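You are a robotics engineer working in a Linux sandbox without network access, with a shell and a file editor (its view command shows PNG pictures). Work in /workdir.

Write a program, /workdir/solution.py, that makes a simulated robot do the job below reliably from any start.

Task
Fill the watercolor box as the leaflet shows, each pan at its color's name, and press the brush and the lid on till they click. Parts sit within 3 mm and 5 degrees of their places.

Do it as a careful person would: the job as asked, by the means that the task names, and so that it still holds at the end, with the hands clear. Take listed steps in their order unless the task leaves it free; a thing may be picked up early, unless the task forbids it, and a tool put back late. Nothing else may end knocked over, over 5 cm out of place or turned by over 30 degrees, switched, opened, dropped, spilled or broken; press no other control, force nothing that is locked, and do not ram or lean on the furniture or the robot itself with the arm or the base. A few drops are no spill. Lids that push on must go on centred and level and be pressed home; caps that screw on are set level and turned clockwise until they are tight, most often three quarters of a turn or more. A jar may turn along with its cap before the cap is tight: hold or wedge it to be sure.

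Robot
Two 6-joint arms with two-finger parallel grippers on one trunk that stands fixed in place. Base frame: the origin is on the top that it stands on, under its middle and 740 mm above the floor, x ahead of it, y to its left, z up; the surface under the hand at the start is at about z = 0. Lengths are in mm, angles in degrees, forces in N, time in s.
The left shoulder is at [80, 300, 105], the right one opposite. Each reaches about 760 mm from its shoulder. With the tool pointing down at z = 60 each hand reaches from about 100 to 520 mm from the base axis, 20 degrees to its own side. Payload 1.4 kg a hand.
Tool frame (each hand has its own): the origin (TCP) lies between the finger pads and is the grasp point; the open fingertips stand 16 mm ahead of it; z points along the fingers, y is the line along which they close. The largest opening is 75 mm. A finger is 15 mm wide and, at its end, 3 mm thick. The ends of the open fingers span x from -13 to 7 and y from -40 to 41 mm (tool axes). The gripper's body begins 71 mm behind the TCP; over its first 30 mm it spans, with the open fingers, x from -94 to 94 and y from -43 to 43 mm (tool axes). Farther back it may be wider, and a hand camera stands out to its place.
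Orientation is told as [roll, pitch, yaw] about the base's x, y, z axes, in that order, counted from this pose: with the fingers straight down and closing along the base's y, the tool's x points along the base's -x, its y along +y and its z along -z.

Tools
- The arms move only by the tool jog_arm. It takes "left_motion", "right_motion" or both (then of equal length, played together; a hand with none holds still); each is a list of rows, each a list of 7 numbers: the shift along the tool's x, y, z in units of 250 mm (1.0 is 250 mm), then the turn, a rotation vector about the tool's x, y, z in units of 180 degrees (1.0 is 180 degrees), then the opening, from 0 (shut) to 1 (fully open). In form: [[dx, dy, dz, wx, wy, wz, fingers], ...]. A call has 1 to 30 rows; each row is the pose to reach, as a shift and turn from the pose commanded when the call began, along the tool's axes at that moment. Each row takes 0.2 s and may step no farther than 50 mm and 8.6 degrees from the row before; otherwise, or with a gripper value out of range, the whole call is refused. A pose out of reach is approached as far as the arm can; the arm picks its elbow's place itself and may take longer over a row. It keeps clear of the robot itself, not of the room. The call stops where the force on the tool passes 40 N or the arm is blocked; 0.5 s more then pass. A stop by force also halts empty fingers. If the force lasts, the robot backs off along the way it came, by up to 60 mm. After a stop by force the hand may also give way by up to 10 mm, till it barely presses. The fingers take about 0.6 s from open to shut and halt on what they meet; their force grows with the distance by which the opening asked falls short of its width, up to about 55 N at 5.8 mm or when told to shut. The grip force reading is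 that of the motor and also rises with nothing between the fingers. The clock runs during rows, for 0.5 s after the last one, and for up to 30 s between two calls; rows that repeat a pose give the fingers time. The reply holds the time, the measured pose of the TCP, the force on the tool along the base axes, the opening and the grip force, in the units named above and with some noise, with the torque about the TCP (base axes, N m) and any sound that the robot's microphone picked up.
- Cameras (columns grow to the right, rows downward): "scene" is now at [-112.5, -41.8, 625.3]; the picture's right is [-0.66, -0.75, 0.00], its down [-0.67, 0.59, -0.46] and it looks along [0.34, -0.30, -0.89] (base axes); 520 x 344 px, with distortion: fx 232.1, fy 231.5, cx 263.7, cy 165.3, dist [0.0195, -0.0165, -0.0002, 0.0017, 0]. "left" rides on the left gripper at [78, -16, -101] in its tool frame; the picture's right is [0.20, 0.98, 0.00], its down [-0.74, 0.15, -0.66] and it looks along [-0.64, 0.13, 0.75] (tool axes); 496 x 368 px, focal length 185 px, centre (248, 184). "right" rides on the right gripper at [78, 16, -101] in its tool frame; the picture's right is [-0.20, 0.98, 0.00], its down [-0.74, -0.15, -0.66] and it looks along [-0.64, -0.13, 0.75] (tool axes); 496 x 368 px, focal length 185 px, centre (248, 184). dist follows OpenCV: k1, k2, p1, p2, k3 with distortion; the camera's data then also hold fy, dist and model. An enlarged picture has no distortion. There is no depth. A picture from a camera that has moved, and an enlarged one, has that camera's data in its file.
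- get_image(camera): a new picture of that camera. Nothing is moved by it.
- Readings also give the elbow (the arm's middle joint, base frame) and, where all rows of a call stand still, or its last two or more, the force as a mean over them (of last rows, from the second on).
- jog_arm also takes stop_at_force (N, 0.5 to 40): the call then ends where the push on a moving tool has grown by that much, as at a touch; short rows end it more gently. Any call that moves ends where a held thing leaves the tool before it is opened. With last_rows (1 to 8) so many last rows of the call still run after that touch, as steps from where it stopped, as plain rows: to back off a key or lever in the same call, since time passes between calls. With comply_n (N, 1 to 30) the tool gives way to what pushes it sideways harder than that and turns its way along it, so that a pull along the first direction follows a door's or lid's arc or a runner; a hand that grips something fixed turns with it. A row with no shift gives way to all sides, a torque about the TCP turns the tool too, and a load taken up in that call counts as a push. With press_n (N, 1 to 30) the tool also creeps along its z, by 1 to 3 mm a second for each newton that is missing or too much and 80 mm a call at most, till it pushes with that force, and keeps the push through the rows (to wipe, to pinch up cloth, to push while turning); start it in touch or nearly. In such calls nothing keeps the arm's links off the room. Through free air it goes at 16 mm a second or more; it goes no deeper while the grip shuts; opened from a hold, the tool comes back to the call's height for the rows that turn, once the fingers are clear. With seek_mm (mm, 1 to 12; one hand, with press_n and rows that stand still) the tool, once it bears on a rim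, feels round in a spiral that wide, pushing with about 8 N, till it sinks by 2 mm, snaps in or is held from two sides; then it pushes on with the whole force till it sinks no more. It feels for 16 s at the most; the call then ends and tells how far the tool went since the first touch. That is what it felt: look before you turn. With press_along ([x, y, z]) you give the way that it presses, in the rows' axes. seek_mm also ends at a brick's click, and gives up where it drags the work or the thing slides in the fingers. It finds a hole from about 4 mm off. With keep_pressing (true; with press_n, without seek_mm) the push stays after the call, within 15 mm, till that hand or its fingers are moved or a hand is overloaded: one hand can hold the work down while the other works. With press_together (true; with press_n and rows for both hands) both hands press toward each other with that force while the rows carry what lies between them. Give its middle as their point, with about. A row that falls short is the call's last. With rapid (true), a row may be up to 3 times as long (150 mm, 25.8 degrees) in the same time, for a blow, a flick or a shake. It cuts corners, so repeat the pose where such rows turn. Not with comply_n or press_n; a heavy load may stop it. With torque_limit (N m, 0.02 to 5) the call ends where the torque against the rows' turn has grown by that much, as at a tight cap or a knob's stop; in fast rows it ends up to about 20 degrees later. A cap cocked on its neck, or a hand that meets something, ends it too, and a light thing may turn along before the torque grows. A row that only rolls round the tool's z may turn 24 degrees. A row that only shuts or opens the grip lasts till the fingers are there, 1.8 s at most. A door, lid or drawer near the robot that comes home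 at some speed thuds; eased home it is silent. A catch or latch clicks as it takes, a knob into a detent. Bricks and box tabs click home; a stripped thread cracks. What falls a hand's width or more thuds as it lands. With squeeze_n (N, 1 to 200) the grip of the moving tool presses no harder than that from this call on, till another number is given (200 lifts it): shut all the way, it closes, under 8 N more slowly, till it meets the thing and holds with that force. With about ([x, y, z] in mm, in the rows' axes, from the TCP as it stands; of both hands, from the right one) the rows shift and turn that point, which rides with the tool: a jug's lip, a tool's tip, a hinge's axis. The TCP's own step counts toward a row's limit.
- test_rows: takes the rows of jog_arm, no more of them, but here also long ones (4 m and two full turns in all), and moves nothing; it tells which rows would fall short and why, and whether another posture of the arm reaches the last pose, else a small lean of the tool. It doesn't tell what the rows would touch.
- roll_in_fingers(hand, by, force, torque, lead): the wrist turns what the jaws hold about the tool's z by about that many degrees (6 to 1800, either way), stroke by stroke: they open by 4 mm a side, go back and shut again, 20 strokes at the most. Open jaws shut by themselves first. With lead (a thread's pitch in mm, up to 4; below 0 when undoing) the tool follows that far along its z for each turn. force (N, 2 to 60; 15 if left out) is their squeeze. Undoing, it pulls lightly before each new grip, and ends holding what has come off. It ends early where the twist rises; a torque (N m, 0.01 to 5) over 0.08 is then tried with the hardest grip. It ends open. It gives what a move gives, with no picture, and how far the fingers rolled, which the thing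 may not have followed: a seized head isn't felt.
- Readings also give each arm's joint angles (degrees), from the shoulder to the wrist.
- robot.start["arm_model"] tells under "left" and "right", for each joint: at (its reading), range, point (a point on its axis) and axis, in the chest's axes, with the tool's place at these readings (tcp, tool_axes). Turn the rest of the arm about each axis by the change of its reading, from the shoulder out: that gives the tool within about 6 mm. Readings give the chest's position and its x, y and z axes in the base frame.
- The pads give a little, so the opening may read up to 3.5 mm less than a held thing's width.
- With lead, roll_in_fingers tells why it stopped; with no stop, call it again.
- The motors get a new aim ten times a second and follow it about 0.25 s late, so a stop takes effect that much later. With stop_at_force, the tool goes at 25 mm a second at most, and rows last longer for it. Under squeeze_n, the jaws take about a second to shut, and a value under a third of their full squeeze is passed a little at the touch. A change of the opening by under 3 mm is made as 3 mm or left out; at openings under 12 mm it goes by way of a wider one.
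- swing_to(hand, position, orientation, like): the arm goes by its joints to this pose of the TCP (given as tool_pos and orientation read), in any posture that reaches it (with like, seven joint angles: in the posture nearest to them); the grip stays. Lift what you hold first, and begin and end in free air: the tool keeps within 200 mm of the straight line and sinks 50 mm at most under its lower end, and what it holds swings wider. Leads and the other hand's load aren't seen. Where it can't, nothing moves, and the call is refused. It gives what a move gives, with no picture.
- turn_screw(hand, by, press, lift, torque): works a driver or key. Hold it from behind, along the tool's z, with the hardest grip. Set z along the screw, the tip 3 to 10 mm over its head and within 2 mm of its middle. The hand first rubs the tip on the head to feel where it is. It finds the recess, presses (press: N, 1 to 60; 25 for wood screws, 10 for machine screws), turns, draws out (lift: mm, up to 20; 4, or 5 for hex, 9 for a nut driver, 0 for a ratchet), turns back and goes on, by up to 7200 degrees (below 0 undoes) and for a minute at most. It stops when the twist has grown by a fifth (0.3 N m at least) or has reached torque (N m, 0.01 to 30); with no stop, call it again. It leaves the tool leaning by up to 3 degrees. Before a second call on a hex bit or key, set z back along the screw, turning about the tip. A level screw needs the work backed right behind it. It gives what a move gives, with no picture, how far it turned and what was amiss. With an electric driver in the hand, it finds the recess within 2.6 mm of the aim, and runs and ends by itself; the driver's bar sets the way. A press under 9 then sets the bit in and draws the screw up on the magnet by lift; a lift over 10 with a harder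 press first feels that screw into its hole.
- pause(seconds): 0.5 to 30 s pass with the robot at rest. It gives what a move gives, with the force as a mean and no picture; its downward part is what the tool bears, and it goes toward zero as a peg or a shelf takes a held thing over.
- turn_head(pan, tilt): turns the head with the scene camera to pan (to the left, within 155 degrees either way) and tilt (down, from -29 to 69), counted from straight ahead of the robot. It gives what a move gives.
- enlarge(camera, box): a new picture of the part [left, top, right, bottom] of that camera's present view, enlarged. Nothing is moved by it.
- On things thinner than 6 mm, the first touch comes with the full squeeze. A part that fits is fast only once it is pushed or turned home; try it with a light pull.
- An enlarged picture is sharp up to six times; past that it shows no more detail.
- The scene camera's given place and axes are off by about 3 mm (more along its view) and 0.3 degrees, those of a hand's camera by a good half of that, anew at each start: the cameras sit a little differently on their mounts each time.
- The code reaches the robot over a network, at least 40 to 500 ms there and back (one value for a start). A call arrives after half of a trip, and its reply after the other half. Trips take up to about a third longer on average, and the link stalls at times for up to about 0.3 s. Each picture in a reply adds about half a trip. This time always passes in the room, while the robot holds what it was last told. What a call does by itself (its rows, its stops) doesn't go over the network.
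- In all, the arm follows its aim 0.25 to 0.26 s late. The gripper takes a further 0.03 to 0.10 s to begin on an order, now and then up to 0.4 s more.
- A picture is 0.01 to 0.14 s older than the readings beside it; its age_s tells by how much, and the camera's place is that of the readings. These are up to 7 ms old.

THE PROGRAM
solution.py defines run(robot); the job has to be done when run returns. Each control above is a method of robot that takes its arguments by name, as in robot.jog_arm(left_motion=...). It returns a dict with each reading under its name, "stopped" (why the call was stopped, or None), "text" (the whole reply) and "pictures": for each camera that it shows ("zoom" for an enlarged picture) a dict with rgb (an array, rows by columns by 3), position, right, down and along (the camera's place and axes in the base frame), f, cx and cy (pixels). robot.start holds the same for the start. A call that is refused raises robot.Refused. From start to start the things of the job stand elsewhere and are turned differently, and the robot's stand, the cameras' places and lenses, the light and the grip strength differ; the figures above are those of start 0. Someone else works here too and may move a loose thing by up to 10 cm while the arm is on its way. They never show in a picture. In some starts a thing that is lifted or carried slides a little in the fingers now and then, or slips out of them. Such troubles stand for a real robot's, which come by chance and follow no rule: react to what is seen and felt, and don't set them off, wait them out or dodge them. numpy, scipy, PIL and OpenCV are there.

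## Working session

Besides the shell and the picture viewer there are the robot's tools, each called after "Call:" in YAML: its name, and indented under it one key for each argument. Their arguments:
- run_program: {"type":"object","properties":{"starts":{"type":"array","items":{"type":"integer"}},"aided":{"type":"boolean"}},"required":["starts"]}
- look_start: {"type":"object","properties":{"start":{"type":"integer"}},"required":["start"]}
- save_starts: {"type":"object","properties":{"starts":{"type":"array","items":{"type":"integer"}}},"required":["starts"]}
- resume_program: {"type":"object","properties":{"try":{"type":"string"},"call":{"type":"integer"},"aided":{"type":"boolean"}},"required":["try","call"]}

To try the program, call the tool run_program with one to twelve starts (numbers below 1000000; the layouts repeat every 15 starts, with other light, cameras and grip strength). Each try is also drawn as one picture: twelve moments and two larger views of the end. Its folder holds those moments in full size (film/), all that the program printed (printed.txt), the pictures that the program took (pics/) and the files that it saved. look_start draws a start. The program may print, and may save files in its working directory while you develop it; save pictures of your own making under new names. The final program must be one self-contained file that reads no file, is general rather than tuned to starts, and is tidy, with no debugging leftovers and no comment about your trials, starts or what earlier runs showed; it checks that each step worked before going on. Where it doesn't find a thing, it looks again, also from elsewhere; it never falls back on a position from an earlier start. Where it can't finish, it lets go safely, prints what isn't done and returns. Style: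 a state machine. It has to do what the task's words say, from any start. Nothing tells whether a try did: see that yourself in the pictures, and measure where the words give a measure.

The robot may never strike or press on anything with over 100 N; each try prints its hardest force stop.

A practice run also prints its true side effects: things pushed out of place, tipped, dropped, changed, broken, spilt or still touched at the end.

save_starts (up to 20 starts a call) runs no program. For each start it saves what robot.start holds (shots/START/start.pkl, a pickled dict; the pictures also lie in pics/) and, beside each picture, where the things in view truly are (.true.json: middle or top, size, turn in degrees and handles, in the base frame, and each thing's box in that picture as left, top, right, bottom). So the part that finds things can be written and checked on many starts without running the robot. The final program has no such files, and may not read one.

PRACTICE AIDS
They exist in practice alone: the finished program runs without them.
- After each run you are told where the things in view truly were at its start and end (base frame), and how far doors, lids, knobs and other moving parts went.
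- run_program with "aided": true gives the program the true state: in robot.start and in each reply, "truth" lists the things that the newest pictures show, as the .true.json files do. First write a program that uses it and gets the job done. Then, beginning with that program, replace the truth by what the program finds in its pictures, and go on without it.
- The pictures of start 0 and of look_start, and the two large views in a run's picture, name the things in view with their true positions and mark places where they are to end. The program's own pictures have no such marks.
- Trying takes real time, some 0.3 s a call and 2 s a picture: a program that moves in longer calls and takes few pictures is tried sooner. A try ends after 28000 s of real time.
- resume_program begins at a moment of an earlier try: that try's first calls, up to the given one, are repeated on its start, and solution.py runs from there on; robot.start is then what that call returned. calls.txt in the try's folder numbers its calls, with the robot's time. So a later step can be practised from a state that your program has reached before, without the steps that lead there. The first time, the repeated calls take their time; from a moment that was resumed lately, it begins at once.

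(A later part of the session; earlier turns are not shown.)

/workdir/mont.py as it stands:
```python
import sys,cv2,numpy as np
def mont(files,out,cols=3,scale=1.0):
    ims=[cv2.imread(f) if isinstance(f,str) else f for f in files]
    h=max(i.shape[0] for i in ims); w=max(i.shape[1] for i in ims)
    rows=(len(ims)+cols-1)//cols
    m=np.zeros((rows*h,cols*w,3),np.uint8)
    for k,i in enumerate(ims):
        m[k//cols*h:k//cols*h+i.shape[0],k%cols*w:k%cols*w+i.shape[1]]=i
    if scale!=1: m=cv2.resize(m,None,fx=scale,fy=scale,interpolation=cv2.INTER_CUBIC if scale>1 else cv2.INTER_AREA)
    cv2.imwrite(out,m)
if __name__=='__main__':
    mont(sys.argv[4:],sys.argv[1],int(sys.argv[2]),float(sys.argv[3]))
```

```bash
cd /workdir/runs; for s in 5 11 13 14; do echo == $s; awk '/CHOOSE/{buf=""} /PREPARE brush/{p=1} p' 019_start$s/log.txt | head -48 | grep -v "  go\|  tray" | cut -c1-170; done
```

```text
== 5
 407   645 PREPARE brush left
 407   645   plan left cost 1.5 w 10 lean 0 tip [ 0.  0. -5.] spot None
 407   645 REACH brush left
 409   652   see True 0.80/0.73/4 (446,38,17.0|-91) (454,67,12.7|89) true [449.0, 35.0, 17.0] yaw -92.0 tilt 0 z [12.0, 22.0]
 409   652 PREPARE brush left
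 409   652   plan left cost 2.0 w 10 lean 0 tip [ 0.  0. -5.] spot None
 409   652 REACH brush left
 411   657   see True 0.69/0.68/4 (454,67,12.7|89) (450,33,12.8|-92) true [449.0, 35.0, 17.0] yaw -92.0 tilt 0 z [12.0, 22.0]
 411   657 PREPARE brush left
 411   657   plan left cost 2.7 w 10 lean 10 tip [ 0.  0. -4.] spot None
 411   657 REACH brush left
 413   663   see True 0.79/0.78/4 (450,33,12.8|-92) (452,61,10.7|89) true [449.0, 35.0, 17.0] yaw -92.0 tilt 0 z [12.0, 22.0]
 413   663 PREPARE brush left
 413   663   plan left cost 6.1 w 10 lean 0 tip [-10.   0.  -5.] spot None
 413   663 REACH brush left
 415   667   see True 0.69/0.88/4 (452,61,10.7|89) (452,60,8.8|88) true [449.0, 35.0, 17.0] yaw -92.0 tilt 0 z [12.0, 22.0]
 415   667 GRASP brush left
 419   672   load True 0.65/0.42/4 [11.4 -0.7  2.6 -0.   2.3 -0.2] w 8.7
 420   674 CARRY brush left
 423   678   load True 0.65/0.42/4 [12.3 -0.6  3.5 -0.   2.4 -0.2] w 8.7
 423   678   offset [ 0.2 -0.6 41.2 -0.3 -0.6 -0.3] F [ 1.1 -0.5  0.7] [-37.2   0.4  44. ]
 424   680 CLIP brush left
 427   681   load True 0.69/0.43/4 [12.3 -0.5  3.6 -0.   2.9 -0.3] w 8.7
 427   681   offset [ 0.4  0.4 15.4  0.4  0.8  0.3] F [ 2.   1.4 10.2] [-38.1   0.8  18. ]
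 430   683   load True 0.69/0.43/4 [12.4 -0.5  3.4 -0.   2.6 -0.3] w 8.7
 430   683   offset [ 0.4  0.4 15.8  0.5 -0.6  0.2] F [ 1.4  4.  22. ] [-38.1   0.8  18. ]
 433   686   load True 0.69/0.42/4 [12.3 -0.5  3.3 -0.   2.9 -0.3] w 8.7
 433   686   offset [ 0.3  0.3 15.5  0.2 -0.2 -0.1] F [ 2.5  6.2 26.5] [-38.1   0.8  18. ]
 436   688   load True 0.68/0.42/4 [12.3 -0.5  3.3 -0.   2.9 -0.3] w 8.7
 436   688   offset [-3.1  0.2 15.5  0.5 -0.1 -0.1] F [ 2.5  4.1 32.4] [-38.1   0.8  18. ]
 437   691    STOP stopped in row 3 (left hand): the force on the tool passed its limit at 47 N (the readings are from after the 
 439   691   load True 0.68/0.42/4 [12.3 -0.6  3.2 -0.   3.  -0.4] w 8.7
 439   691   offset [ 0.2  0.1 15.4  0.7 -0.1 -0.1] F [ 0.1  1.4 17.8] [-38.1   0.8  18. ]
 443   694   load True 0.70/0.42/4 [12.2 -0.6  3.2 -0.   3.  -0.4] w 8.7
 443   694   offset [ 1.1 -0.6 15.5 -0.1 -0.1 -0.2] F [ 0.7  3.8 12.5] [-37.2   0.4  18. ]
== 11
 423   641 PREPARE brush right
 423   641   plan right cost 1.2 w 10 lean 0 tip [ 0.  0. -5.] spot None
 423   641 REACH brush right
 425   649   see True 0.76/0.78/4 (396,-405,17.0|-62) (385,-382,11.7|118) true [399.0, -409.0, 17.0] yaw -62.0 tilt 0 z [12.0, 22.0]
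 425   649 PREPARE brush right
 425   649   plan right cost 5.0 w 10 lean 0 tip [-10.   0.  -5.] spot None
 425   649 REACH brush right
 427   652   see True 0.65/0.89/4 (385,-382,11.7|118) (385,-384,8.9|118) true [399.0, -409.0, 17.0] yaw -62.0 tilt 0 z [12.0, 22.0]
 427   652 GRASP brush right
 431   658   load False 0.55/0.40/4 [0. 0. 0. 0. 0. 0.] w 8.8
 432   660 CARRY brush right
 436   665   load True 0.58/0.43/4 [8.9 0.6 1.3 0.  2.9 0.5] w 8.8
 436   665   offset [10.3 -0.  41.6  0.1  2.4 -0.1] F [3.4 1.4 0.8] [-28.2  -0.5  47. ]
 437   668 CLIP brush right
 440   669   load True 0.70/0.42/4 [8.4 0.8 0.7 0.  3.1 0.5] w 8.8
 440   669   offset [-1.3  0.1 12.8  0.2  0.4  0.4] F [0.8 2.6 8. ] [-39.2  -0.8  18. ]
 443   670   load True 0.71/0.42/4 [ 8.3  1.  -0.1  0.   3.   0.6] w 8.8
 443   670   offset [-1.4  0.2 12.1 -0.   0.2  0.1] F [-2.5  3.4 12.2] [-39.2  -0.8  18. ]
 446   672   load True 0.72/0.41/4 [ 8.1  1.  -0.6  0.   3.5  0.5] w 8.8
 446   672   offset [-1.5  0.2 11.6  0.2  0.7  0. ] F [ 1.   4.5 17.7] [-39.2  -0.8  18. ]
 449   674   load True 0.72/0.41/4 [ 8.   1.1 -0.9  0.   3.8  0.5] w 8.8
 449   674   offset [-1.6  0.2 11.2  0.2  0.8 -0. ] F [-1.9  4.  20.6] [-39.2  -0.8  18. ]
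 450   677    STOP stopped in row 6 (right hand): the force on the tool passed its limit at 49 N (the readings are from after the
 452   677   load True 0.69/0.41/4 [ 8.1  1.1 -1.   0.   3.3  0.4] w 8.8
 452   677   offset [-1.5  0.1 11.6  0.4 -0.4 -0.2] F [-1.   2.5 17.6] [-39.3  -1.8  18. ]
 456   679   load True 0.73/0.42/4 [ 8.5  1.1 -0.9  0.   2.6  0.4] w 8.8
 456   679   offset [ 1.  -0.3 11.   0.  -1.2  0.1] F [ 2.8  1.7 -1. ] [-37.3  -1.9  17. ]
 459   681   load True 0.65/0.42/4 [ 8.5  1.1 -1.   0.   2.5  0.4] w 8.8
 459   681   offset [ 0.9  0.  10.6 -0.3 -0.1 -0. ] F [ 1.   1.6 -0.3] [-37.3  -1.9  17. ]
 462   683   load True 0.71/0.42/4 [ 8.   1.2 -1.3  0.   2.2  0.3] w 8.8
 462   683   offset [ 0.3  0.3 11.3  0.  -0.2 -0.2] F [1.4 0.9 0.1] [-37.3  -1.9  19. ]
 465   688   load True 0.65/0.42/4 [ 8.2  1.1 -2.6  0.   4.   0.1] w 8.8
 465   688   offset [ 3.2 -2.5  2.4 -0.5  0.8 -0.3] F [ 0.1 -0.7 -1.9] [-35.5  -4.   11. ]
 469   691   load True 0.72/0.42/4 [ 8.   1.1 -2.7  0.   3.9 -0. ] w 8.8
== 13
 393   712 PREPARE brush right
 393   712   plan right cost 1.2 w 10 lean 0 tip [ 0.  0. -5.] spot None
 393   712 REACH brush right
 395   719   see True 0.83/0.96/4 (386,-418,17.0|-118) (387,-417,12.9|-117) true [384.0, -419.0, 17.0] yaw -118.0 tilt 0 z [12.0, 22.0]
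 395   719 GRASP brush right
 399   726   load True 0.94/0.44/1 [ 0.4  0.8 -1.1  0.   1.3  0.5] w 8.7
 400   728 CARRY brush right
 403   734   load True 0.94/0.44/1 [ 0.1  1.  -1.4  0.   2.1  0.3] w 8.7
 403   734   offset [-0.1  0.8 39.6  0.4  0.9  0.1] F [ 1.8 -0.7  0. ] [ 4.6 -0.1 46. ]
 404   737 CLIP brush right
 407   739   load True 0.93/0.45/1 [ 0.3  1.  -1.3  0.   1.5  0.2] w 8.7
 407   739   offset [ 0.2  0.5 11.2  0.1 -0.5 -0.2] F [-0.2  0.2  1.3] [ 4.6 -0.1 18. ]
 410   742   load True 0.91/0.45/1 [ 0.4  1.1 -1.5  0.   1.   0.1] w 8.7
 410   742   offset [ 0.4  0.6 10.9  0.1 -1.  -0.3] F [-0.5 -1.4  0.7] [ 4.6 -0.1 18. ]
 413   744   load True 0.94/0.44/1 [ 0.5  1.1 -1.5  0.   0.5 -0. ] w 8.7
 413   744   offset [ 1.6 -0.3  9.8 -0.3 -0.5 -0.2] F [ 1.8 -1.8  1. ] [ 5.4 -1.2 17. ]
 416   747   load True 0.91/0.45/1 [ 0.6  1.2 -1.7  0.  -0.2 -0.2] w 8.7
 416   747   offset [-0.6 -0.7 11.1 -0.  -0.6 -0.2] F [-1.7  1.4 -0.5] [ 3.5 -0.9 18. ]
 419   753   load True 0.90/0.45/1 [ 0.5  1.2 -1.8  0.   0.1 -0.2] w 8.7
 419   753   offset [-0.5  1.2  3.   0.1  0.9  0.1] F [ 2.  -2.   0.2] [ 3.8  1.1 10. ]
 423   757   load True 0.93/0.46/1 [ 0.7  1.2 -2.   0.  -0.6 -0.3] w 8.7
 423   757   offset [ 0.8 -0.9 11.9  0.1 -0.9 -0. ] F [-1.2 -0.1 -1.9] [ 5.4 -1.2 19. ]
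 426   760   load True 0.92/0.46/1 [ 0.7  1.3 -2.3  0.  -0.8 -0.3] w 8.7
 426   760   offset [ 1.1  0.6 10.7  0.1 -0.6 -0.1] F [ 1.7 -1.   0.3] [ 5.6 -0.2 18. ]
 429   763   load True 0.90/0.47/1 [ 0.8  1.3 -2.3  0.  -1.2 -0.4] w 8.7
 429   763   offset [ 0.7 -0.2 10.7 -0.1 -0.4 -0.1] F [-0.5 -0.7 -0.2] [ 4.4 -1.1 18. ]
 432   766   load True 0.90/0.47/1 [ 0.9  1.3 -2.4  0.  -1.8 -0.5] w 8.7
 432   766   offset [ 0.3 -0.6 10.5 -0.2 -0.5 -0.1] F [-1.8  0.2 -0.1] [ 4.4 -1.1 18. ]
 435   772   load True 0.85/0.47/1 [ 0.5  1.3 -0.9  0.  -6.4 -0.4] w 8.7
 435   772   offset [-1.9 -0.7  3.6 -0.  -4.2  0.4] F [ 2.2 -0.2  0.5] [ 2.3 -1.8 11. ]
 439   776   load True 0.92/0.46/1 [ 1.   1.3 -0.6  0.  -7.2 -0.5] w 8.7
 439   776   offset [ 2.2 -0.1 11.   0.  -1.6 -0.3] F [ 2.  -2.   1.6] [ 6.6 -0.4 18. ]
 442   779   load True 0.90/0.46/1 [ 1.2  1.3 -0.8  0.  -7.8 -0.6] w 8.7
== 14
 420   732 PREPARE brush right
 420   732   plan right cost 1.2 w 10 lean 0 tip [ 0.  0. -5.] spot None
 420   732 REACH brush right
 422   738   see True 0.89/0.93/4 (407,-331,17.0|-81) (408,-328,13.4|-80) true [406.0, -336.0, 17.0] yaw -81.0 tilt 0 z [12.0, 22.0]
 422   738 GRASP brush right
 426   744   load True 0.90/0.43/1 [-0.4  0.7  0.4  0.   1.8  0.3] w 8.7
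 427   747 CARRY brush right
 430   749   load True 0.97/0.42/1 [-0.6  0.7  0.1  0.   1.9  0.2] w 8.7
 430   749   offset [-0.9  0.3 42.8 -0.1  0.2  0.1] F [ 3.9  0.5 -0.5] [ 2.9 -1.  49. ]
 431   752 CLIP brush right
 434   754   load True 0.93/0.43/1 [-0.4  0.8  0.   0.   1.2  0.2] w 8.7
 434   754   offset [-1.1  0.2 10.7 -0.3 -0.4 -0. ] F [ 0.9 -0.7  0.4] [ 2.9 -1.  17. ]
 437   757   load True 0.92/0.42/1 [-0.4  0.8 -0.2  0.   0.8  0.1] w 8.7
 437   757   offset [-1.   0.2 10.4 -0.3 -0.8 -0.1] F [0.1 0.3 1.1] [ 2.9 -1.  17. ]
 440   760   load True 0.95/0.42/1 [-0.2  0.8 -0.2  0.   0.2  0. ] w 8.7
 440   760   offset [ 1.8 -0.4 11.2  0.3 -0.5  0.2] F [ 1.1  0.3 -0.1] [ 6.  -1.7 18. ]
 443   762   load True 0.96/0.44/1 [-0.2  0.9 -0.6  0.  -0.3  0. ] w 8.7
 443   762   offset [ 0.5  0.7  9.8 -0.  -0.9 -0. ] F [-1.4  0.   0.3] [ 3.9 -0.9 17. ]
 446   768   load True 0.93/0.44/1 [-0.3  0.9 -0.6  0.  -0.1 -0. ] w 8.7
 446   768   offset [-1.3  0.   2.3 -0.1  0.8 -0. ] F [-1.8 -0.5 -1.7] [ 2.9 -1.   9. ]
 450   772   load True 0.97/0.44/1 [-0.2  0.9 -0.7  0.  -0.6 -0.1] w 8.7
 450   772   offset [-0.4  0.5 11.2  0.1 -0.2 -0.1] F [ 1.5 -0.1 -1. ] [ 3.9 -0.9 18. ]
 453   775   load True 0.93/0.44/1 [-0.1  0.9 -0.7  0.  -0.7 -0.1] w 8.7
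 453   775   offset [-0.  -0.5 10.8  0.1 -0.4 -0.2] F [ 4.2  2.  -0.3] [ 4.  -1.9 18. ]
 456   778   load True 0.96/0.44/1 [-0.1  0.9 -0.9  0.  -0.9 -0.1] w 8.7
 456   778   offset [ 0.6 -0.4 11.1 -0.  -0.7 -0.1] F [ 1.  -0.2 -2.9] [ 4.  -1.9 18. ]
 459   780   load True 0.94/0.44/1 [-0.   0.9 -0.8  0.  -1.1 -0.2] w 8.7
 459   780   offset [ 0.  -0.3 12.   0.1  0.1  0.2] F [1.2 1.1 0.7] [ 4.  -1.9 19. ]
 462   786   load True 0.96/0.44/1 [-0.5  0.9  0.2  0.  -3.1 -0. ] w 8.7
 462   786   offset [-0.4  1.3  3.2 -0.1 -2.1 -0. ] F [-1.4 -1.  -0.7] [ 3.8  0.1 10. ]
 466   790   load True 0.93/0.44/1 [-0.4  0.9  0.3  0.  -3.5 -0.1] w 8.7
 466   790   offset [-0.9  0.3 11.6 -0.1 -0.5 -0. ] F [ 1.6  0.9 -0.3] [ 2.9 -1.  18. ]
 469   793   load True 0.96/0.44/1 [-0.3  0.9  0.2  0.  -3.6 -0.1] w 8.7
```

```bash
cd /workdir; wc -l src/*.py dev/*.py; free -m; nproc; cat dev/mk.py dev/log.py dev/lib.py
```

```text
   196 src/p1_geometry.py
   114 src/p2_pictures.py
   126 src/p3_things.py
   257 src/p4_outlines.py
   163 src/p4b_finding.py
   191 src/p5_arm.py
   164 src/p6_planner.py
   267 src/p7_bench.py
   326 src/p8_job.py
   106 dev/ba0.py
    28 dev/ba1.py
    31 dev/ba2.py
    17 dev/collect.py
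    30 dev/err1.py
    21 dev/err2.py
    24 dev/err3.py
    46 dev/exp1.py
    35 dev/feas.py
    41 dev/kin.py
   119 dev/lib.py
    79 dev/log.py
    21 dev/map.py
     4 dev/mk.py
    17 dev/t.py
    13 dev/t2.py
    22 dev/t3.py
     8 dev/t4.py
     7 dev/t5.py
     5 dev/t6.py
    24 dev/util.py
     8 dev/v1.py
   129 dev/x0.py
    15 dev/x1.py
   106 dev/x2.py
    62 dev/x3.py
    49 dev/x4.py
    49 dev/x5.py
    67 dev/x6.py
  2987 total
               total        used        free      shared  buff/cache   available
Mem:            3984         317        3726          13         129        3667
Swap:              0           0           0
2
import sys,glob
parts=[open(f).read() for f in sorted(glob.glob('/workdir/src/p*.py'))]+[open('/workdir/dev/'+f).read() for f in sys.argv[1:]]
open('/workdir/solution.py','w').write('\n\n\n'.join(p.strip('\n') for p in parts)+'\n')
compile(open('/workdir/solution.py').read(),'solution.py','exec')
import pickle,time,traceback,sys
np.set_printoptions(suppress=True,linewidth=200,precision=1)
KEY={'vial':'amber vial','cup':'steel water cup','dish':'square mixing dish','brush':'travel brush','lid':'clear lid','tray':'watercolor tray'}
LOG=open('log.txt','w',buffering=1); DATA=[]; ST={'t':0,'n':0,'truth':{},'view':None}
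def log(*a): print('%4d %5.0f'%(ST['n'],ST['t']),*a,file=LOG)
def pack(v): return (cv2.imencode('.jpg',v.rgb,[1,95])[1],(v.focal,*v.middle),v.camera)
class Spy:
    def __init__(s,robot): s.r=robot; s.start=robot.start; s.Refused=robot.Refused; s.eat(robot.start)
    def eat(s,r):
        for t in r.get('truth') or []: ST['truth'][t['name']]=t
        ST['t']=r.get('t',ST['t'])
        if r.get('stopped'): log('   STOP',r['stopped'][:110])
        for l in r.get('text','').splitlines():
            if l.startswith('heard'): log('  ',l)
    def __getattr__(s,n):
        def f(**k):
            ST['n']+=1; r=getattr(s.r,n)(**k); s.eat(r); return r
        return f
def true(name): return ST['truth'].get(KEY.get(name,name+' paint pan'))
def tp(name):
    t=true(name)
    if t: return flat(t['centre'][0],t['centre'][1],t['yaw'],t['centre'][2] if name=='brush' else t['foot_top_z'][0])
def tstr(name):
    t=true(name); return f"true {t['centre']} yaw {t['yaw']} tilt {t['tilt']} z {t['foot_top_z']}" if t else ''
def trel(p):
    return motion_of(inverse(tp('tray')@p.seat)@tp(p.name))[:3] if true(p.name) and true('tray') else ''
def ps(p): return 'None' if p is None else '(%.0f,%.0f,%.1f|%.0f)'%(*p[:3,3],yaw_of(p))
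def wrapm(cls,name,after=None,before=None):
    old=getattr(cls,name)
    def f(s,*a,**k):
        b=before(s,*a,**k) if before else None; r=old(s,*a,**k)
        if after: after(s,r,b,*a,**k)
        return r
    setattr(cls,name,f)
STATES='survey choose find prepare reach grasp carry set_down insert clip close release check recover finish'.split()
_fit=fit_outline; FITS=[]
def fit_outline(*a,**k):
    f=_fit(*a,**k); FITS.append(f); return f
def best():
    f=max(FITS,key=lambda f:f.share) if FITS else None; n=len(FITS); FITS.clear(); return '%.2f/%.2f/%d'%(f.share,f.sight,n) if f else '-'
def clear(*a,**k): FITS.clear()
for n in [n for n in STATES if hasattr(Job,n)]:
    wrapm(Job,n,before=lambda s,n=n:log(n.upper(),s.part.name if s.part else '',s.arm.hand if s.arm else ''))
def after_look(s,v,b,*a,**k): ST['view']=v; DATA.append((ST['n'],s.hand,pack(v),s.pose,s.width,s.held,{n:tp(n) for n in (ST['job'].part.name if ST['job'].part else 'lid','tray')}))
wrapm(Arm,'look',after_look)
wrapm(Arm,'find_fingertips',lambda s,r,b:FITS and log('  tips',s.hand,best(),motion_of(s.mount@inverse(s.told_mount))[:3]),clear)
wrapm(Bench,'overview',lambda s,r,b:DATA.append((ST['n'],'scene',pack(r[0]),{a.hand:a.joints for a in s.arms},dict(ST['truth']))))
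wrapm(Bench,'find_leaflet',lambda s,r,b:log('  leaflet',ps(s.leaflet.pose)))
wrapm(Bench,'search',lambda s,r,b,*a:log('  search',*[t.name[:4]+(':?' if t.pose is None else ':%.0f'%apart(t.pose,tp(t.name)) if true(t.name) else ps(t.pose))+('' if t.pose is not o else '.') for t,o in zip((s.tray,*s.parts),b) if not t.done]),lambda s,*a:[t.pose for t in (s.tray,*s.parts)])
wrapm(Bench,'see_tray',lambda s,r,b,*a,**k:log('  tray',best(),None if r is None else motion_of(inverse(s.tray.pose)@r)),clear)
wrapm(Bench,'see',lambda s,r,b,arm,t,*a:log('  see',r,best(),ps(b),ps(t.pose),tstr(t.name)),lambda s,arm,t,*a:(clear(),t.pose)[1])
wrapm(Bench,'see_load',lambda s,r,b,arm,p,g:log('  load',r,best(),motion_of(g.tool@arm.held),'w %.1f'%arm.width),clear)
wrapm(Bench,'go',lambda s,r,b,arm,*a,**k:log('  go',arm.hand,r,arm.joints.round()))
wrapm(Job,'measure',lambda s,r,b,**k:log('  offset',r,'F',s.arm.force,trel(s.part)))
_plan=plan_for
def plan_for(bench,part,w):
    p=_plan(bench,part,w)
    if p: log('  plan',p.arm.hand,'cost %.1f'%p.cost,'w',p.grip.width,'lean %.0f'%(180-tilt_of(p.grip.tool)),'tip',carry(p.grip.tool,(0,0,16)),'spot',ps(p.spot))
    return p
_check=Job.check
def check(s):
    p=s.part
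    try: return _check(s)
    finally:
        f=max(FITS,key=lambda f:f.share) if FITS else None
        log('  seated',p.done,best(),f and motion_of(inverse(s.bench.tray.pose@p.seat)@f.pose),trel(p),tstr(p.name))
Job.check=check
_print=print
def print(*a,**k):
    if 'file' not in k: log('!!',*a)
    _print(*a,**k)
def run(robot):
    t0=time.time(); job=ST['job']=Job(Spy(robot))
    try:
        if 'SETUP' in globals(): SETUP(job)
        job.run()
    except Exception: print(traceback.format_exc())
    finally:
        pickle.dump(DATA,open('data.pkl','wb')); _print('real',round(time.time()-t0),'sim',round(ST['t']))
import glob,sys,pickle,json,time
sys.path.insert(0,'/workdir')
from mont import mont
for f in sorted(glob.glob('/workdir/src/p*.py')): exec(compile(open(f).read(),f,'exec'))
COLOURS=WARM_ROW+COOL_ROW
np.set_printoptions(suppress=True,linewidth=200,precision=2)
def q6(hand,j):
    s=-SIDE[hand]
    return np.array([s*j[0],j[1],j[3],j[4],s*(j[5]-90),s*j[6]])
def start(s): return pickle.load(open(f'/workdir/shots/{s}/start.pkl','rb'))
def truth(s):
    th={}
    for c in ['scene','left','right']:
        for t in json.load(open(f'/workdir/shots/{s}/pics/000_{c}.true.json'))['things']: th[t['name']]=t
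    return th
def loadpic(f):
    p=json.load(open(f[:-4]+'.json')); p['rgb']=cv2.imread(f)[:,:,::-1]; return View.of(p)
def dots(im,px,col=(0,255,0),s=1,r=10):
    for u in px.reshape(-1,2):
        if abs(u).max()<5000: cv2.circle(im,(int((u[0]*s-.5)*16),int((u[1]*s-.5)*16)),r,col,-1,cv2.LINE_AA,4)
    return im
def bgr(v,s=1): return cv2.resize(v.rgb[:,:,::-1],None,fx=s,fy=s,interpolation=cv2.INTER_CUBIC)
def data(run): return pickle.load(open(f'/workdir/runs/{run}/data.pkl','rb'))
def texture(v,pose,xr,yr,s=8,g=2):
    xs=np.arange(xr[0],xr[1],1/s); ys=np.arange(yr[1],yr[0],-1/s)
    P=np.stack(list(np.meshgrid(xs,ys))+[np.zeros((len(ys),len(xs)))],-1)
    im=np.ascontiguousarray(sample(v.rgb,v.show(carry(pose,P.reshape(-1,3))).reshape(P.shape[:2]+(2,)))[:,:,::-1])
    for x in range(int(np.ceil(xr[0]/g))*g,int(xr[1]),g):
        for y in range(int(np.ceil(yr[0]/g))*g,int(yr[1]),g):
            im[int(round((yr[1]-y)*s))%len(ys),int(round((x-xr[0])*s))%len(xs)]=(0,255,0) if x%(5*g) and y%(5*g) else (255,0,255)
    return im
def overlay(v,outline,pose,s=1):
    p,sh=edge_points(outline,carry(inverse(pose),v.camera[:3,3]))
    return dots(bgr(v,s),v.show(carry(pose,p[sh])),s=s,r=12)
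def cover_of(hand,tool,width,blocks=()):
    b=hand_balls(hand,round(width)); return (carry(tool,b[:,:3]),b[:,3]+0.7),blocks
def residuals(v,outline,pose,cover,layer='white',reach=0.8):
    eye=v.camera[:3,3]; p,sh=edge_points(outline,carry(inverse(pose),eye)); P=carry(pose,p)
    px=v.show(P); use=sh&~hidden(eye,P,*cover)&v.holds(px,3)
    al=v.show(carry(pose,p+outline[:,ALONG]*.1))-px; ac=np.c_[al[:,1],-al[:,0]]/np.hypot(*al.T)[:,None]
    sc=v.focal/carry(inverse(v.camera),P)[:,2]
    o,s=edge_offsets(v,layer,px,ac,max(1.5,reach*np.median(sc))); return o/sc,s,use
def sloop(size,nominal,z,step,bright='inside',shows='all',at=(0,0)):
    o=loop(nominal,(0,0,z),step,bright,shows); o[:,:2]=o[:,:2]*np.array(size)/nominal+at; return o
def tune(make,x0,things,views,layer='white',reaches=(1.5,1,.7,.5,.5),far=330,wts=0.01,fixz=True):
    """things: list of (x,y,yaw,z,[views])"""
    n=len(x0); x=np.r_[x0,np.ravel([t[:3] for t in things])]; xi=x.copy()
    for reach in reaches:
        M=[]
        for k,t in enumerate(things):
            pose=flat(*x[n+3*k:n+3+3*k],t[3]); O=make(x[:n])
            for v,cov in (t[4] if len(t)>4 else views):
                if np.linalg.norm(v.camera[:3,3]-pose[:3,3])>far or not v.holds(v.show(pose[:3,3]),5): continue
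                o,s,u=residuals(v,O,pose,cov,layer,reach); u&=s>0.15
                p,_=edge_points(O,carry(inverse(pose),v.camera[:3,3]))
                P=carry(pose,p); px=v.show(P); al=v.show(carry(pose,p+O[:,ALONG]*.1))-px; ac=np.c_[al[:,1],-al[:,0]]/np.hypot(*al.T)[:,None]
                sc=v.focal/carry(inverse(v.camera),P)[:,2]
                M.append((k,v,u,(px+ac*(o*sc)[:,None])[u],ac[u]))
        def f(y):
            O=make(y[:n]); out=[]
            for k,v,u,m,ac in M:
                pose=flat(*y[n+3*k:n+3+3*k],things[k][3]); p,_=edge_points(O[u],carry(inverse(pose),v.camera[:3,3]))
                out.append(((v.show(carry(pose,p))-m)*ac).sum(1))
            return np.concatenate(out+[(y-xi)*wts])
        r=least_squares(f,x,loss='soft_l1',f_scale=.3,max_nfev=12); x=r.x
    print(len(M),len(r.fun),np.median(abs(r.fun)).round(2),x[:n]); print((x-xi)[n:].reshape(-1,3).round(1).tolist())
    return x
def replay(s,run='007',quiet=False):
    S=start(s); D=data(f'{run}_start{s}')
    class R: start=S
    arm=Arm(R,'right'); th=truth(s); T=flat(*th['watercolor tray']['centre'][:2],th['watercolor tray']['yaw'])
    d=[d for d in D if d[0] in COLOURS][1]; arm.width=d[5]; arm.find_fingertips(View(*d[1][1]))
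    def views(d,i):
        arm.joints=d[3]; vs=[View(*x) for x in i]
        for v in vs: v.camera=arm.pose@arm.mount
        return vs
    for d in D:
        if d[0]=='tray':
            v=views(d,[d[1]]); g=v[0].camera@inverse(d[1][2])@d[4]
            f=fit_outline(v,OUTLINES['tray'],g,(20,20,10,3,3,5),4,cover_of('right',arm.pose,75)); arm.learn(f.pose,T,(1,1,.6,.2,.2,.25))
        if d[0] in COLOURS and apart(d[6],d[7])<3:
            v=views(d,d[1])[1:]; O=OUTLINES['pan']
            pl=grid(np.arange(-6,6.1,1),np.arange(-6,6.1,1),(-2,0,2))+(*d[6][:2,3],yaw_of(d[6])); g=flat(*pl[outline_contrast(v[0],O[::2],pl,2).argmax()])
            f=fit_outline(v,O,g,(5,5,3,1.5,1.5,3),1,cover_of('right',arm.pose,d[5]))
            if not quiet: print(d[0][:4],'%.2f'%f.share,motion_of(inverse(d[6])@f.pose),f.spread)
            arm.learn(f.pose,d[6],(1,1,1,2,2,.6))
    return {d[0]:(views(d,d[1]),cover_of('right',arm.pose,d[5]),d[6]) for d in D if d[0] not in('tray','survey')}
def tune6(make,x0,obs,layer,reaches=(3,2,1.2,.8,.6,.5),wts=0.01):
    """obs: list of (view,pose,cover,spread6); free pose for each picture"""
    n=len(x0); x=np.r_[x0,np.zeros(6*len(obs))]; xi=x.copy(); W=np.r_[np.zeros(n)+wts,np.concatenate([0.5/np.array(o[3],float) for o in obs])]
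    for reach in reaches:
        M=[]; O=make(x[:n])
        for k,(v,p0,cov,_) in enumerate(obs):
            pose=p0@nudge(x[n+6*k:n+6+6*k]); o,s,u=residuals(v,O,pose,cov,layer,reach); u&=s>0.15
            p,_=edge_points(O,carry(inverse(pose),v.camera[:3,3]))
            P=carry(pose,p); px=v.show(P); al=v.show(carry(pose,p+O[:,ALONG]*.1))-px; ac=np.c_[al[:,1],-al[:,0]]/np.hypot(*al.T)[:,None]
            sc=v.focal/carry(inverse(v.camera),P)[:,2]
            M.append((k,v,u,(px+ac*(o*sc)[:,None])[u],ac[u]))
        def f(y):
            O=make(y[:n]); out=[]
            for k,v,u,m,ac in M:
                pose=obs[k][1]@nudge(y[n+6*k:n+6+6*k]); p,_=edge_points(O[u],carry(inverse(pose),v.camera[:3,3]))
                out.append(((v.show(carry(pose,p))-m)*ac).sum(1))
            return np.concatenate(out+[(y-xi)*W])
        r=least_squares(f,x,loss='soft_l1',f_scale=.4,max_nfev=8); x=r.x
    print(len(M),len(r.fun),np.median(abs(r.fun)).round(2),x[:n]); print(x[n:].reshape(-1,6).round(1))
    return x[:n],[o[1]@nudge(m) for o,m in zip(obs,x[n:].reshape(-1,6))]
KEY={'vial':'amber vial','cup':'steel water cup','dish':'square mixing dish','brush':'travel brush','lid':'clear lid','tray':'watercolor tray'}
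def tpose(th,name):
    t=th.get(KEY.get(name,name+' paint pan'))
    if t: return flat(t['centre'][0],t['centre'][1],t['yaw'],t['centre'][2] if name=='brush' else t['foot_top_z'][0])
def fake_arms(s,joints=None):
    class R: start=start(s%15)
    arms={h:Arm(R,h) for h in SIDE}
    for h in joints or (): arms[h].joints=joints[h]
    return arms
def surveys(run):
    s=int(run.split('start')[1]); S=[d for d in data(run) if d[0]=='survey']
    return [(View(*d[1]),list(fake_arms(s,d[2]).values())) for d in S],S[-1][3],S[0][4]
```

```bash
cd /workdir; cat src/p8_job.py
```

```text
# ---------------------------------------------------------------------------------------------
# Plans
# ---------------------------------------------------------------------------------------------

@dataclass
class Plan:
    """How a part is taken, and where to: to its seat, or to a spot on the table."""
    cost: float
    arm: Arm
    grip: Grip
    twin: np.ndarray  # the turn of the part that the grip refers to
    goal_twin: np.ndarray  # the same at the goal
    spot: np.ndarray = None


def best_plan(arm, kind, taking, leaving, spot=None):
    """The plan with the least cost, from the costs of all grips at both ends."""
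    options, turns = grips(kind), twins(kind)
    costs = taking.min(1) + leaving.min(1) + [grip.cost for grip in options]
    i = costs.argmin()
    return Plan(costs[i], arm, options[i], turns[taking[i].argmin()], turns[leaving[i].argmin()], spot)


def resting_places(bench, part, arms):
    """Poses on the bare table for a part, first those that these arms reach with most ease."""
    spots = bench.bare_spots(np.hypot(*BLOCKS[part.kind][0][1][:2]) + 18)
    effort = sum(abs(np.hypot(*(spots - arm_base(arm.hand)[:3, 3])[:, :2].T) - 300) for arm in arms)
    chosen = []
    for spot in spots[np.argsort(effort)]:
        if len(chosen) < 6 and all(np.linalg.norm(spot - other) > 50 for other in chosen):
            chosen.append(spot)
    return [flat(*spot[:2], yaw, 5.0 * (part.kind == "brush")) for spot in chosen
            for yaw in ((0,) if part.kind in ROUND else (0, 60, 120))]


def plan_for(bench, part, working):
    """A plan that seats the part; else one that sets it down where another grip can; or None."""
    kind, rooms = part.kind, {arm: bench.room(arm, part) for arm in bench.arms}
    taking = {arm: grip_costs(room, kind, part.pose, 12, 1) + 3 * (arm is not working)
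              for arm, room in rooms.items()}
    seating = {arm: grip_costs(room, kind, bench.tray.pose @ part.seat, 4, 0.3)
               for arm, room in rooms.items()}
    plans = [best_plan(arm, kind, taking[arm], seating[arm]) for arm in bench.arms]
    if min(plan.cost for plan in plans) > 14:
        pairs = [(taking[first].min() + seating[second].min() + 3 * (first is not second), first, second)
                 for first, second in itertools.product(bench.arms, repeat=2)]
        least, first, second = min(pairs, key=lambda pair: pair[0])
        for spot in resting_places(bench, part, (first, second)) if least < np.inf else ():
            there = {arm: grip_costs(rooms[arm], kind, spot, 12, 3) for arm in {first, second}}
            plans.append(best_plan(first, kind, taking[first], there[first], spot))
            onward = best_plan(second, kind, there[second], seating[second]).cost
            plans[-1].cost += 4 + onward * (1 if onward < 12 else np.inf)
    plan = min(plans, key=lambda plan: plan.cost)
    return plan if plan.cost < np.inf else None


# ---------------------------------------------------------------------------------------------
# The job
# ---------------------------------------------------------------------------------------------

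class Job:
    """The state machine. Each state is a method that returns the next one."""

    TRIES = 6  # troubles with one part before it is given up

    def __init__(self, robot):
        self.bench = Bench(robot)
        self.part = self.plan = self.arm = None
        self.frame = None  # the tray's pose as the working arm's camera last saw it

    def run(self):
        state = self.survey
        while state is not None:
            try:
                state = state()
            except (Trouble, self.bench.robot.Refused) as trouble:
                print(f"{self.part.name if self.part else 'survey'}: {trouble}")
                state = self.recover

    # States

    def survey(self):
        bench = self.bench
        picture = bench.overview()
        bench.find_leaflet()
        bench.search(*picture)
        for arm in bench.arms:
            arm.find_fingertips()
        bench.find(bench.tray, *bench.parts)
        bench.find_leaflet()
        return self.choose if bench.tray.pose is not None else self.finish

    def choose(self):
        left = [part for part in self.bench.parts if not part.done]
        self.part = next((part for part in left if part.tries < self.TRIES), None)
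        if self.part is None or self.part.kind == "lid" and len(left) > 1:
            return self.finish
        return self.find if self.part.pose is None else self.prepare

    def find(self):
        if not self.bench.find(self.part):
            self.part.missed.clear()
            raise Trouble("it is nowhere to be seen")
        return self.prepare

    def prepare(self):
        self.plan = plan_for(self.bench, self.part, self.arm)
        if self.plan is None:
            raise Trouble("no hand gets at it")
        self.arm, known = self.plan.arm, self.plan.arm.lessons > 0
        self.bench.take(self.arm)
        return self.reach if known else self.prepare

    def reach(self):
        """Bring the open hand over the part and measure where that lies."""
        bench, arm, part, plan = self.bench, self.arm, self.part, self.plan
        planned = part.pose
        hover = approach(planned @ plan.twin @ plan.grip.tool, part.kind)[0]
        if not bench.go(arm, [arm.posture_for(hover)], plan.grip.width + 14):
            raise Trouble("there is no free way to it")
        arm.find_fingertips()
        if not (bench.see(arm, part) or bench.see(arm, part, 35)):
            part.missed.append(planned)
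            part.pose, view = None, arm.look()
            bench.search(view, past_robot(view, bench.arms, 5), arm)
            raise Trouble("it is not where it was")
        off = motion_of(inverse(planned) @ part.pose)
        return self.grasp if np.hypot(*off[:2]) < 7 and abs(off[5]) < 10 else self.prepare

    def grasp(self):
        arm, part, plan = self.arm, self.part, self.plan
        tool = part.pose @ plan.twin @ plan.grip.tool
        arm.slide(approach(tool, part.kind)[1], tool, step=7)
        if np.linalg.norm((arm.pose - tool)[:3, 3]) > 1.5:
            arm.slide(tool)
        if np.linalg.norm((arm.pose - tool)[:3, 3]) > 4:
            raise Trouble("the fingers did not get down beside it")
        arm.set_fingers(0, squeeze_n=55 if part.kind in ("lid", "brush") else 40)
        arm.held = inverse(plan.grip.tool)
        self.check_hold()
        self.bench.see_load(arm, part, plan.grip)
        arm.slide(*approach(arm.pose, part.kind)[::-1])
        self.check_hold()
        return self.carry

    def carry(self):
        bench, arm, part, plan = self.bench, self.arm, self.part, self.plan
        self.frame = bench.tray.pose
        hover = approach(self.tool_at(np.eye(4)), part.kind)[0]
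        if not bench.go(arm, [arm.posture_for(hover)], load=part):
            raise Trouble("there is no free way to carry it")
        self.measure(learn=True)
        arm.slide(approach(self.tool_at(np.eye(4)), part.kind)[1])
        if plan.spot is not None:
            return self.set_down
        return {"brush": self.clip, "lid": self.close}.get(part.kind, self.insert)

    def set_down(self):
        self.arm.slide(self.tool_at(shift(z=-1.5)), step=6)
        self.let_go()
        self.bench.put(self.part, self.plan.spot)
        self.bench.see(self.arm, self.part)
        return self.choose

    def insert(self):
        """Lower a part into its pocket; if it rests on the rim, dip it in by a corner."""
        arm, part = self.arm, self.part
        way = np.array([shift(z=z) for z in np.linspace(DECK - FLOOR + 2.5, -2, 5)])
        for attempt in range(5):
            if attempt:
                arm.slide(shift(z=7) @ arm.pose)
                ways = [corner_first(part.kind, heading) for heading in (45, 135, 225, 315)]
                room, balls = self.bench.room(arm, part), hand_balls(arm.hand, round(arm.width + 1))
                ways.sort(key=lambda way: -room.left_at(
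                    arm.posture_for(self.tool_at(way[::3])), balls).min())
                way = ways[(attempt - 1) % 2]
            self.align(way[0])
            arm.trace(self.tool_at(way))
            if self.measure()[2] < 3.5:
                return self.release
        raise Trouble("it does not go into its pocket")

    def clip(self):
        """Press the brush into its clips."""
        for along, force in ((0, 22), (0, 30), (1, 28), (-1, 28)):
            self.align(shift(along, 0, 11))
            self.press(shift(along, 0, 3), force)
            clicked, height = self.arm.clicked, self.measure()[2]
            if clicked or height < 1.5:
                return self.release
            self.arm.slide(shift(z=7) @ self.arm.pose)
        raise Trouble("it does not click into its clips")

    def close(self):
        """Set the lid on the deck and press it home."""
        arm = self.arm
        for attempt in range(4):
            self.align(shift(z=22))
            self.align(shift(z=9))
            self.press(shift(z=2), 24)
            if not arm.clicked:
                arm.play([arm.read_pose] * 3, press_n=20, seek_mm=4 + attempt,
                         press_along=(-arm.pose[2, :3]).tolist())
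            if arm.clicked:
                return self.release
            arm.slide(shift(z=15) @ arm.pose)
        raise Trouble("it does not click shut")

    def release(self):
        self.let_go()
        self.part.pose = self.bench.tray.pose @ self.part.seat
        return self.check

    def check(self):
        """Look whether the part sits in its place."""
        bench, arm, part = self.bench, self.arm, self.part
        part.done = True
        frame = bench.see_tray(arm)
        part.done = False
        if frame is None:
            raise Trouble("the tray does not show")
        seat = frame @ part.seat
        view = arm.look(carry(frame @ inverse(bench.tray.pose), part.middle),
                        2 if part.kind in ("lid", "brush") else 3)
        fits = [fit_outline([view], bench.seated_outline(part), seat @ shift(z=z), (2, 2, 2, 3, 3, 2), 2.5,
                            bench.cover(arm), LAYERS[part.kind]) for z in (0, 5)]
        fit = max(fits, key=lambda found: found.share)
        off = motion_of(inverse(seat) @ fit.pose)
        if fit.share > 0.5 and abs(off[:3]).max() < 2.7 and abs(off[4 if part.kind == "brush" else 3:5]).max() < 4.5:
            part.done = True
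            return self.choose
        part.pose = levelled(fit.pose, fit.pose[2, 3]) if fit.share > 0.5 else None
        raise Trouble("it does not sit in its place")

    def recover(self):
        """Get the hand free. What it still holds is set down, so that it can be taken anew."""
        bench, arm, part = self.bench, self.arm, self.part
        if part is None:
            return self.finish
        part.tries += 1
        if part.tries > 2 * self.TRIES:
            return self.finish
        if arm is None:
            return self.choose
        if arm.held is not None and self.holding():
            arm.play(between(arm.read_pose, shift(z=20) @ arm.read_pose, 10))
            room, balls = bench.room(arm, part), hand_balls(arm.hand, round(arm.width + 8))
            for spot, twin in itertools.product(resting_places(bench, part, [arm]), twins(part.kind)):
                tool = spot @ twin @ inverse(arm.held)
                postures = arm.posture_for(np.array([tool, *approach(tool, part.kind)]))
                if joint_room(postures).min() > 4 and room.left_at(postures, balls).min() > 0:
                    self.plan.spot, self.plan.goal_twin = spot, twin
                    return self.carry
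            return self.finish
        if arm.held is not None:
            arm.held = part.pose = None
            arm.set_fingers(arm.width + 6)
        if arm.pose[2, 3] < 55:
            arm.play(between(arm.read_pose, shift(z=20) @ arm.read_pose @ shift(z=-20), 10))
        return self.choose

    def finish(self):
        """Let go of anything that is still held, get the hands clear and tell what is not done."""
        try:
            if self.arm is not None and self.arm.held is not None:
                pose = self.arm.read_pose
                self.arm.play(between(pose, shift(z=-self.arm.load_pose[2, 3]) @ pose, 5), stop_at_force=15)
                self.let_go()
            for arm in self.bench.arms:
                self.bench.park(arm)
        except (Trouble, self.bench.robot.Refused) as trouble:
            print(f"the hands could not be parked: {trouble}")
        left = [part.name for part in self.bench.parts if not part.done]
        print("Not done: " + ", ".join(left) if left else "The box is filled and closed.")

    # What the states share

    def holding(self):
        return abs(self.arm.width + 1 - self.plan.grip.width) < 4

    def check_hold(self):
        if not self.holding():
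            raise Trouble("the fingers do not hold it")

    def tool_at(self, offset):
        """The tool's pose that puts the part at this offset from its goal."""
        goal = self.frame @ self.part.seat if self.plan.spot is None else self.plan.spot
        return goal @ offset @ self.plan.goal_twin @ inverse(self.arm.held)

    def measure(self, learn=False):
        """Look at the tray and at the part in the fingers; gives the part's offset from its goal."""
        bench, arm, part = self.bench, self.arm, self.part
        self.check_hold()
        if self.plan.spot is None:
            self.frame = bench.see_tray(arm, part, learn)
            if self.frame is None:
                raise Trouble("the tray does not show")
        if not bench.see_load(arm, part, self.plan.grip) and self.plan.spot is None:
            raise Trouble("it does not show in the fingers")
        return motion_of(self.plan.goal_twin @ inverse(self.tool_at(np.eye(4)) @ arm.held)
                         @ arm.load_pose @ inverse(self.plan.goal_twin))

    def align(self, offset):
        """Bring the part to this offset from its goal, look by look."""
        for _ in range(4):
            self.arm.slide(self.tool_at(offset))
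            off = self.measure() - motion_of(offset)
            if abs(off[:2]).max() < 0.35 and abs(off[2]) < 1 and abs(off[5]) < 0.45:
                break

    def press(self, offset, force):
        """Lower the part to this offset from its goal, push it down with the force and ease off."""
        arm, tool = self.arm, self.tool_at(offset)
        poses = between(arm.pose, tool, 2.5)
        shares = np.r_[np.zeros(len(poses)), np.linspace(0, 1, 7)[1:], 1, 1, 0.6, 0.3, 0]
        arm.bear(poses + [tool] * (len(shares) - len(poses)), np.outer(shares, (0, 0, -force)), (0, 0, 10))

    def let_go(self):
        arm = self.arm
        arm.set_fingers(arm.width + (5 if self.plan.spot is None and self.part.kind != "lid" else 12))
        arm.held = None
        arm.slide(*approach(arm.pose, self.part.kind)[::-1])


def run(robot):
    Job(robot).run()
```

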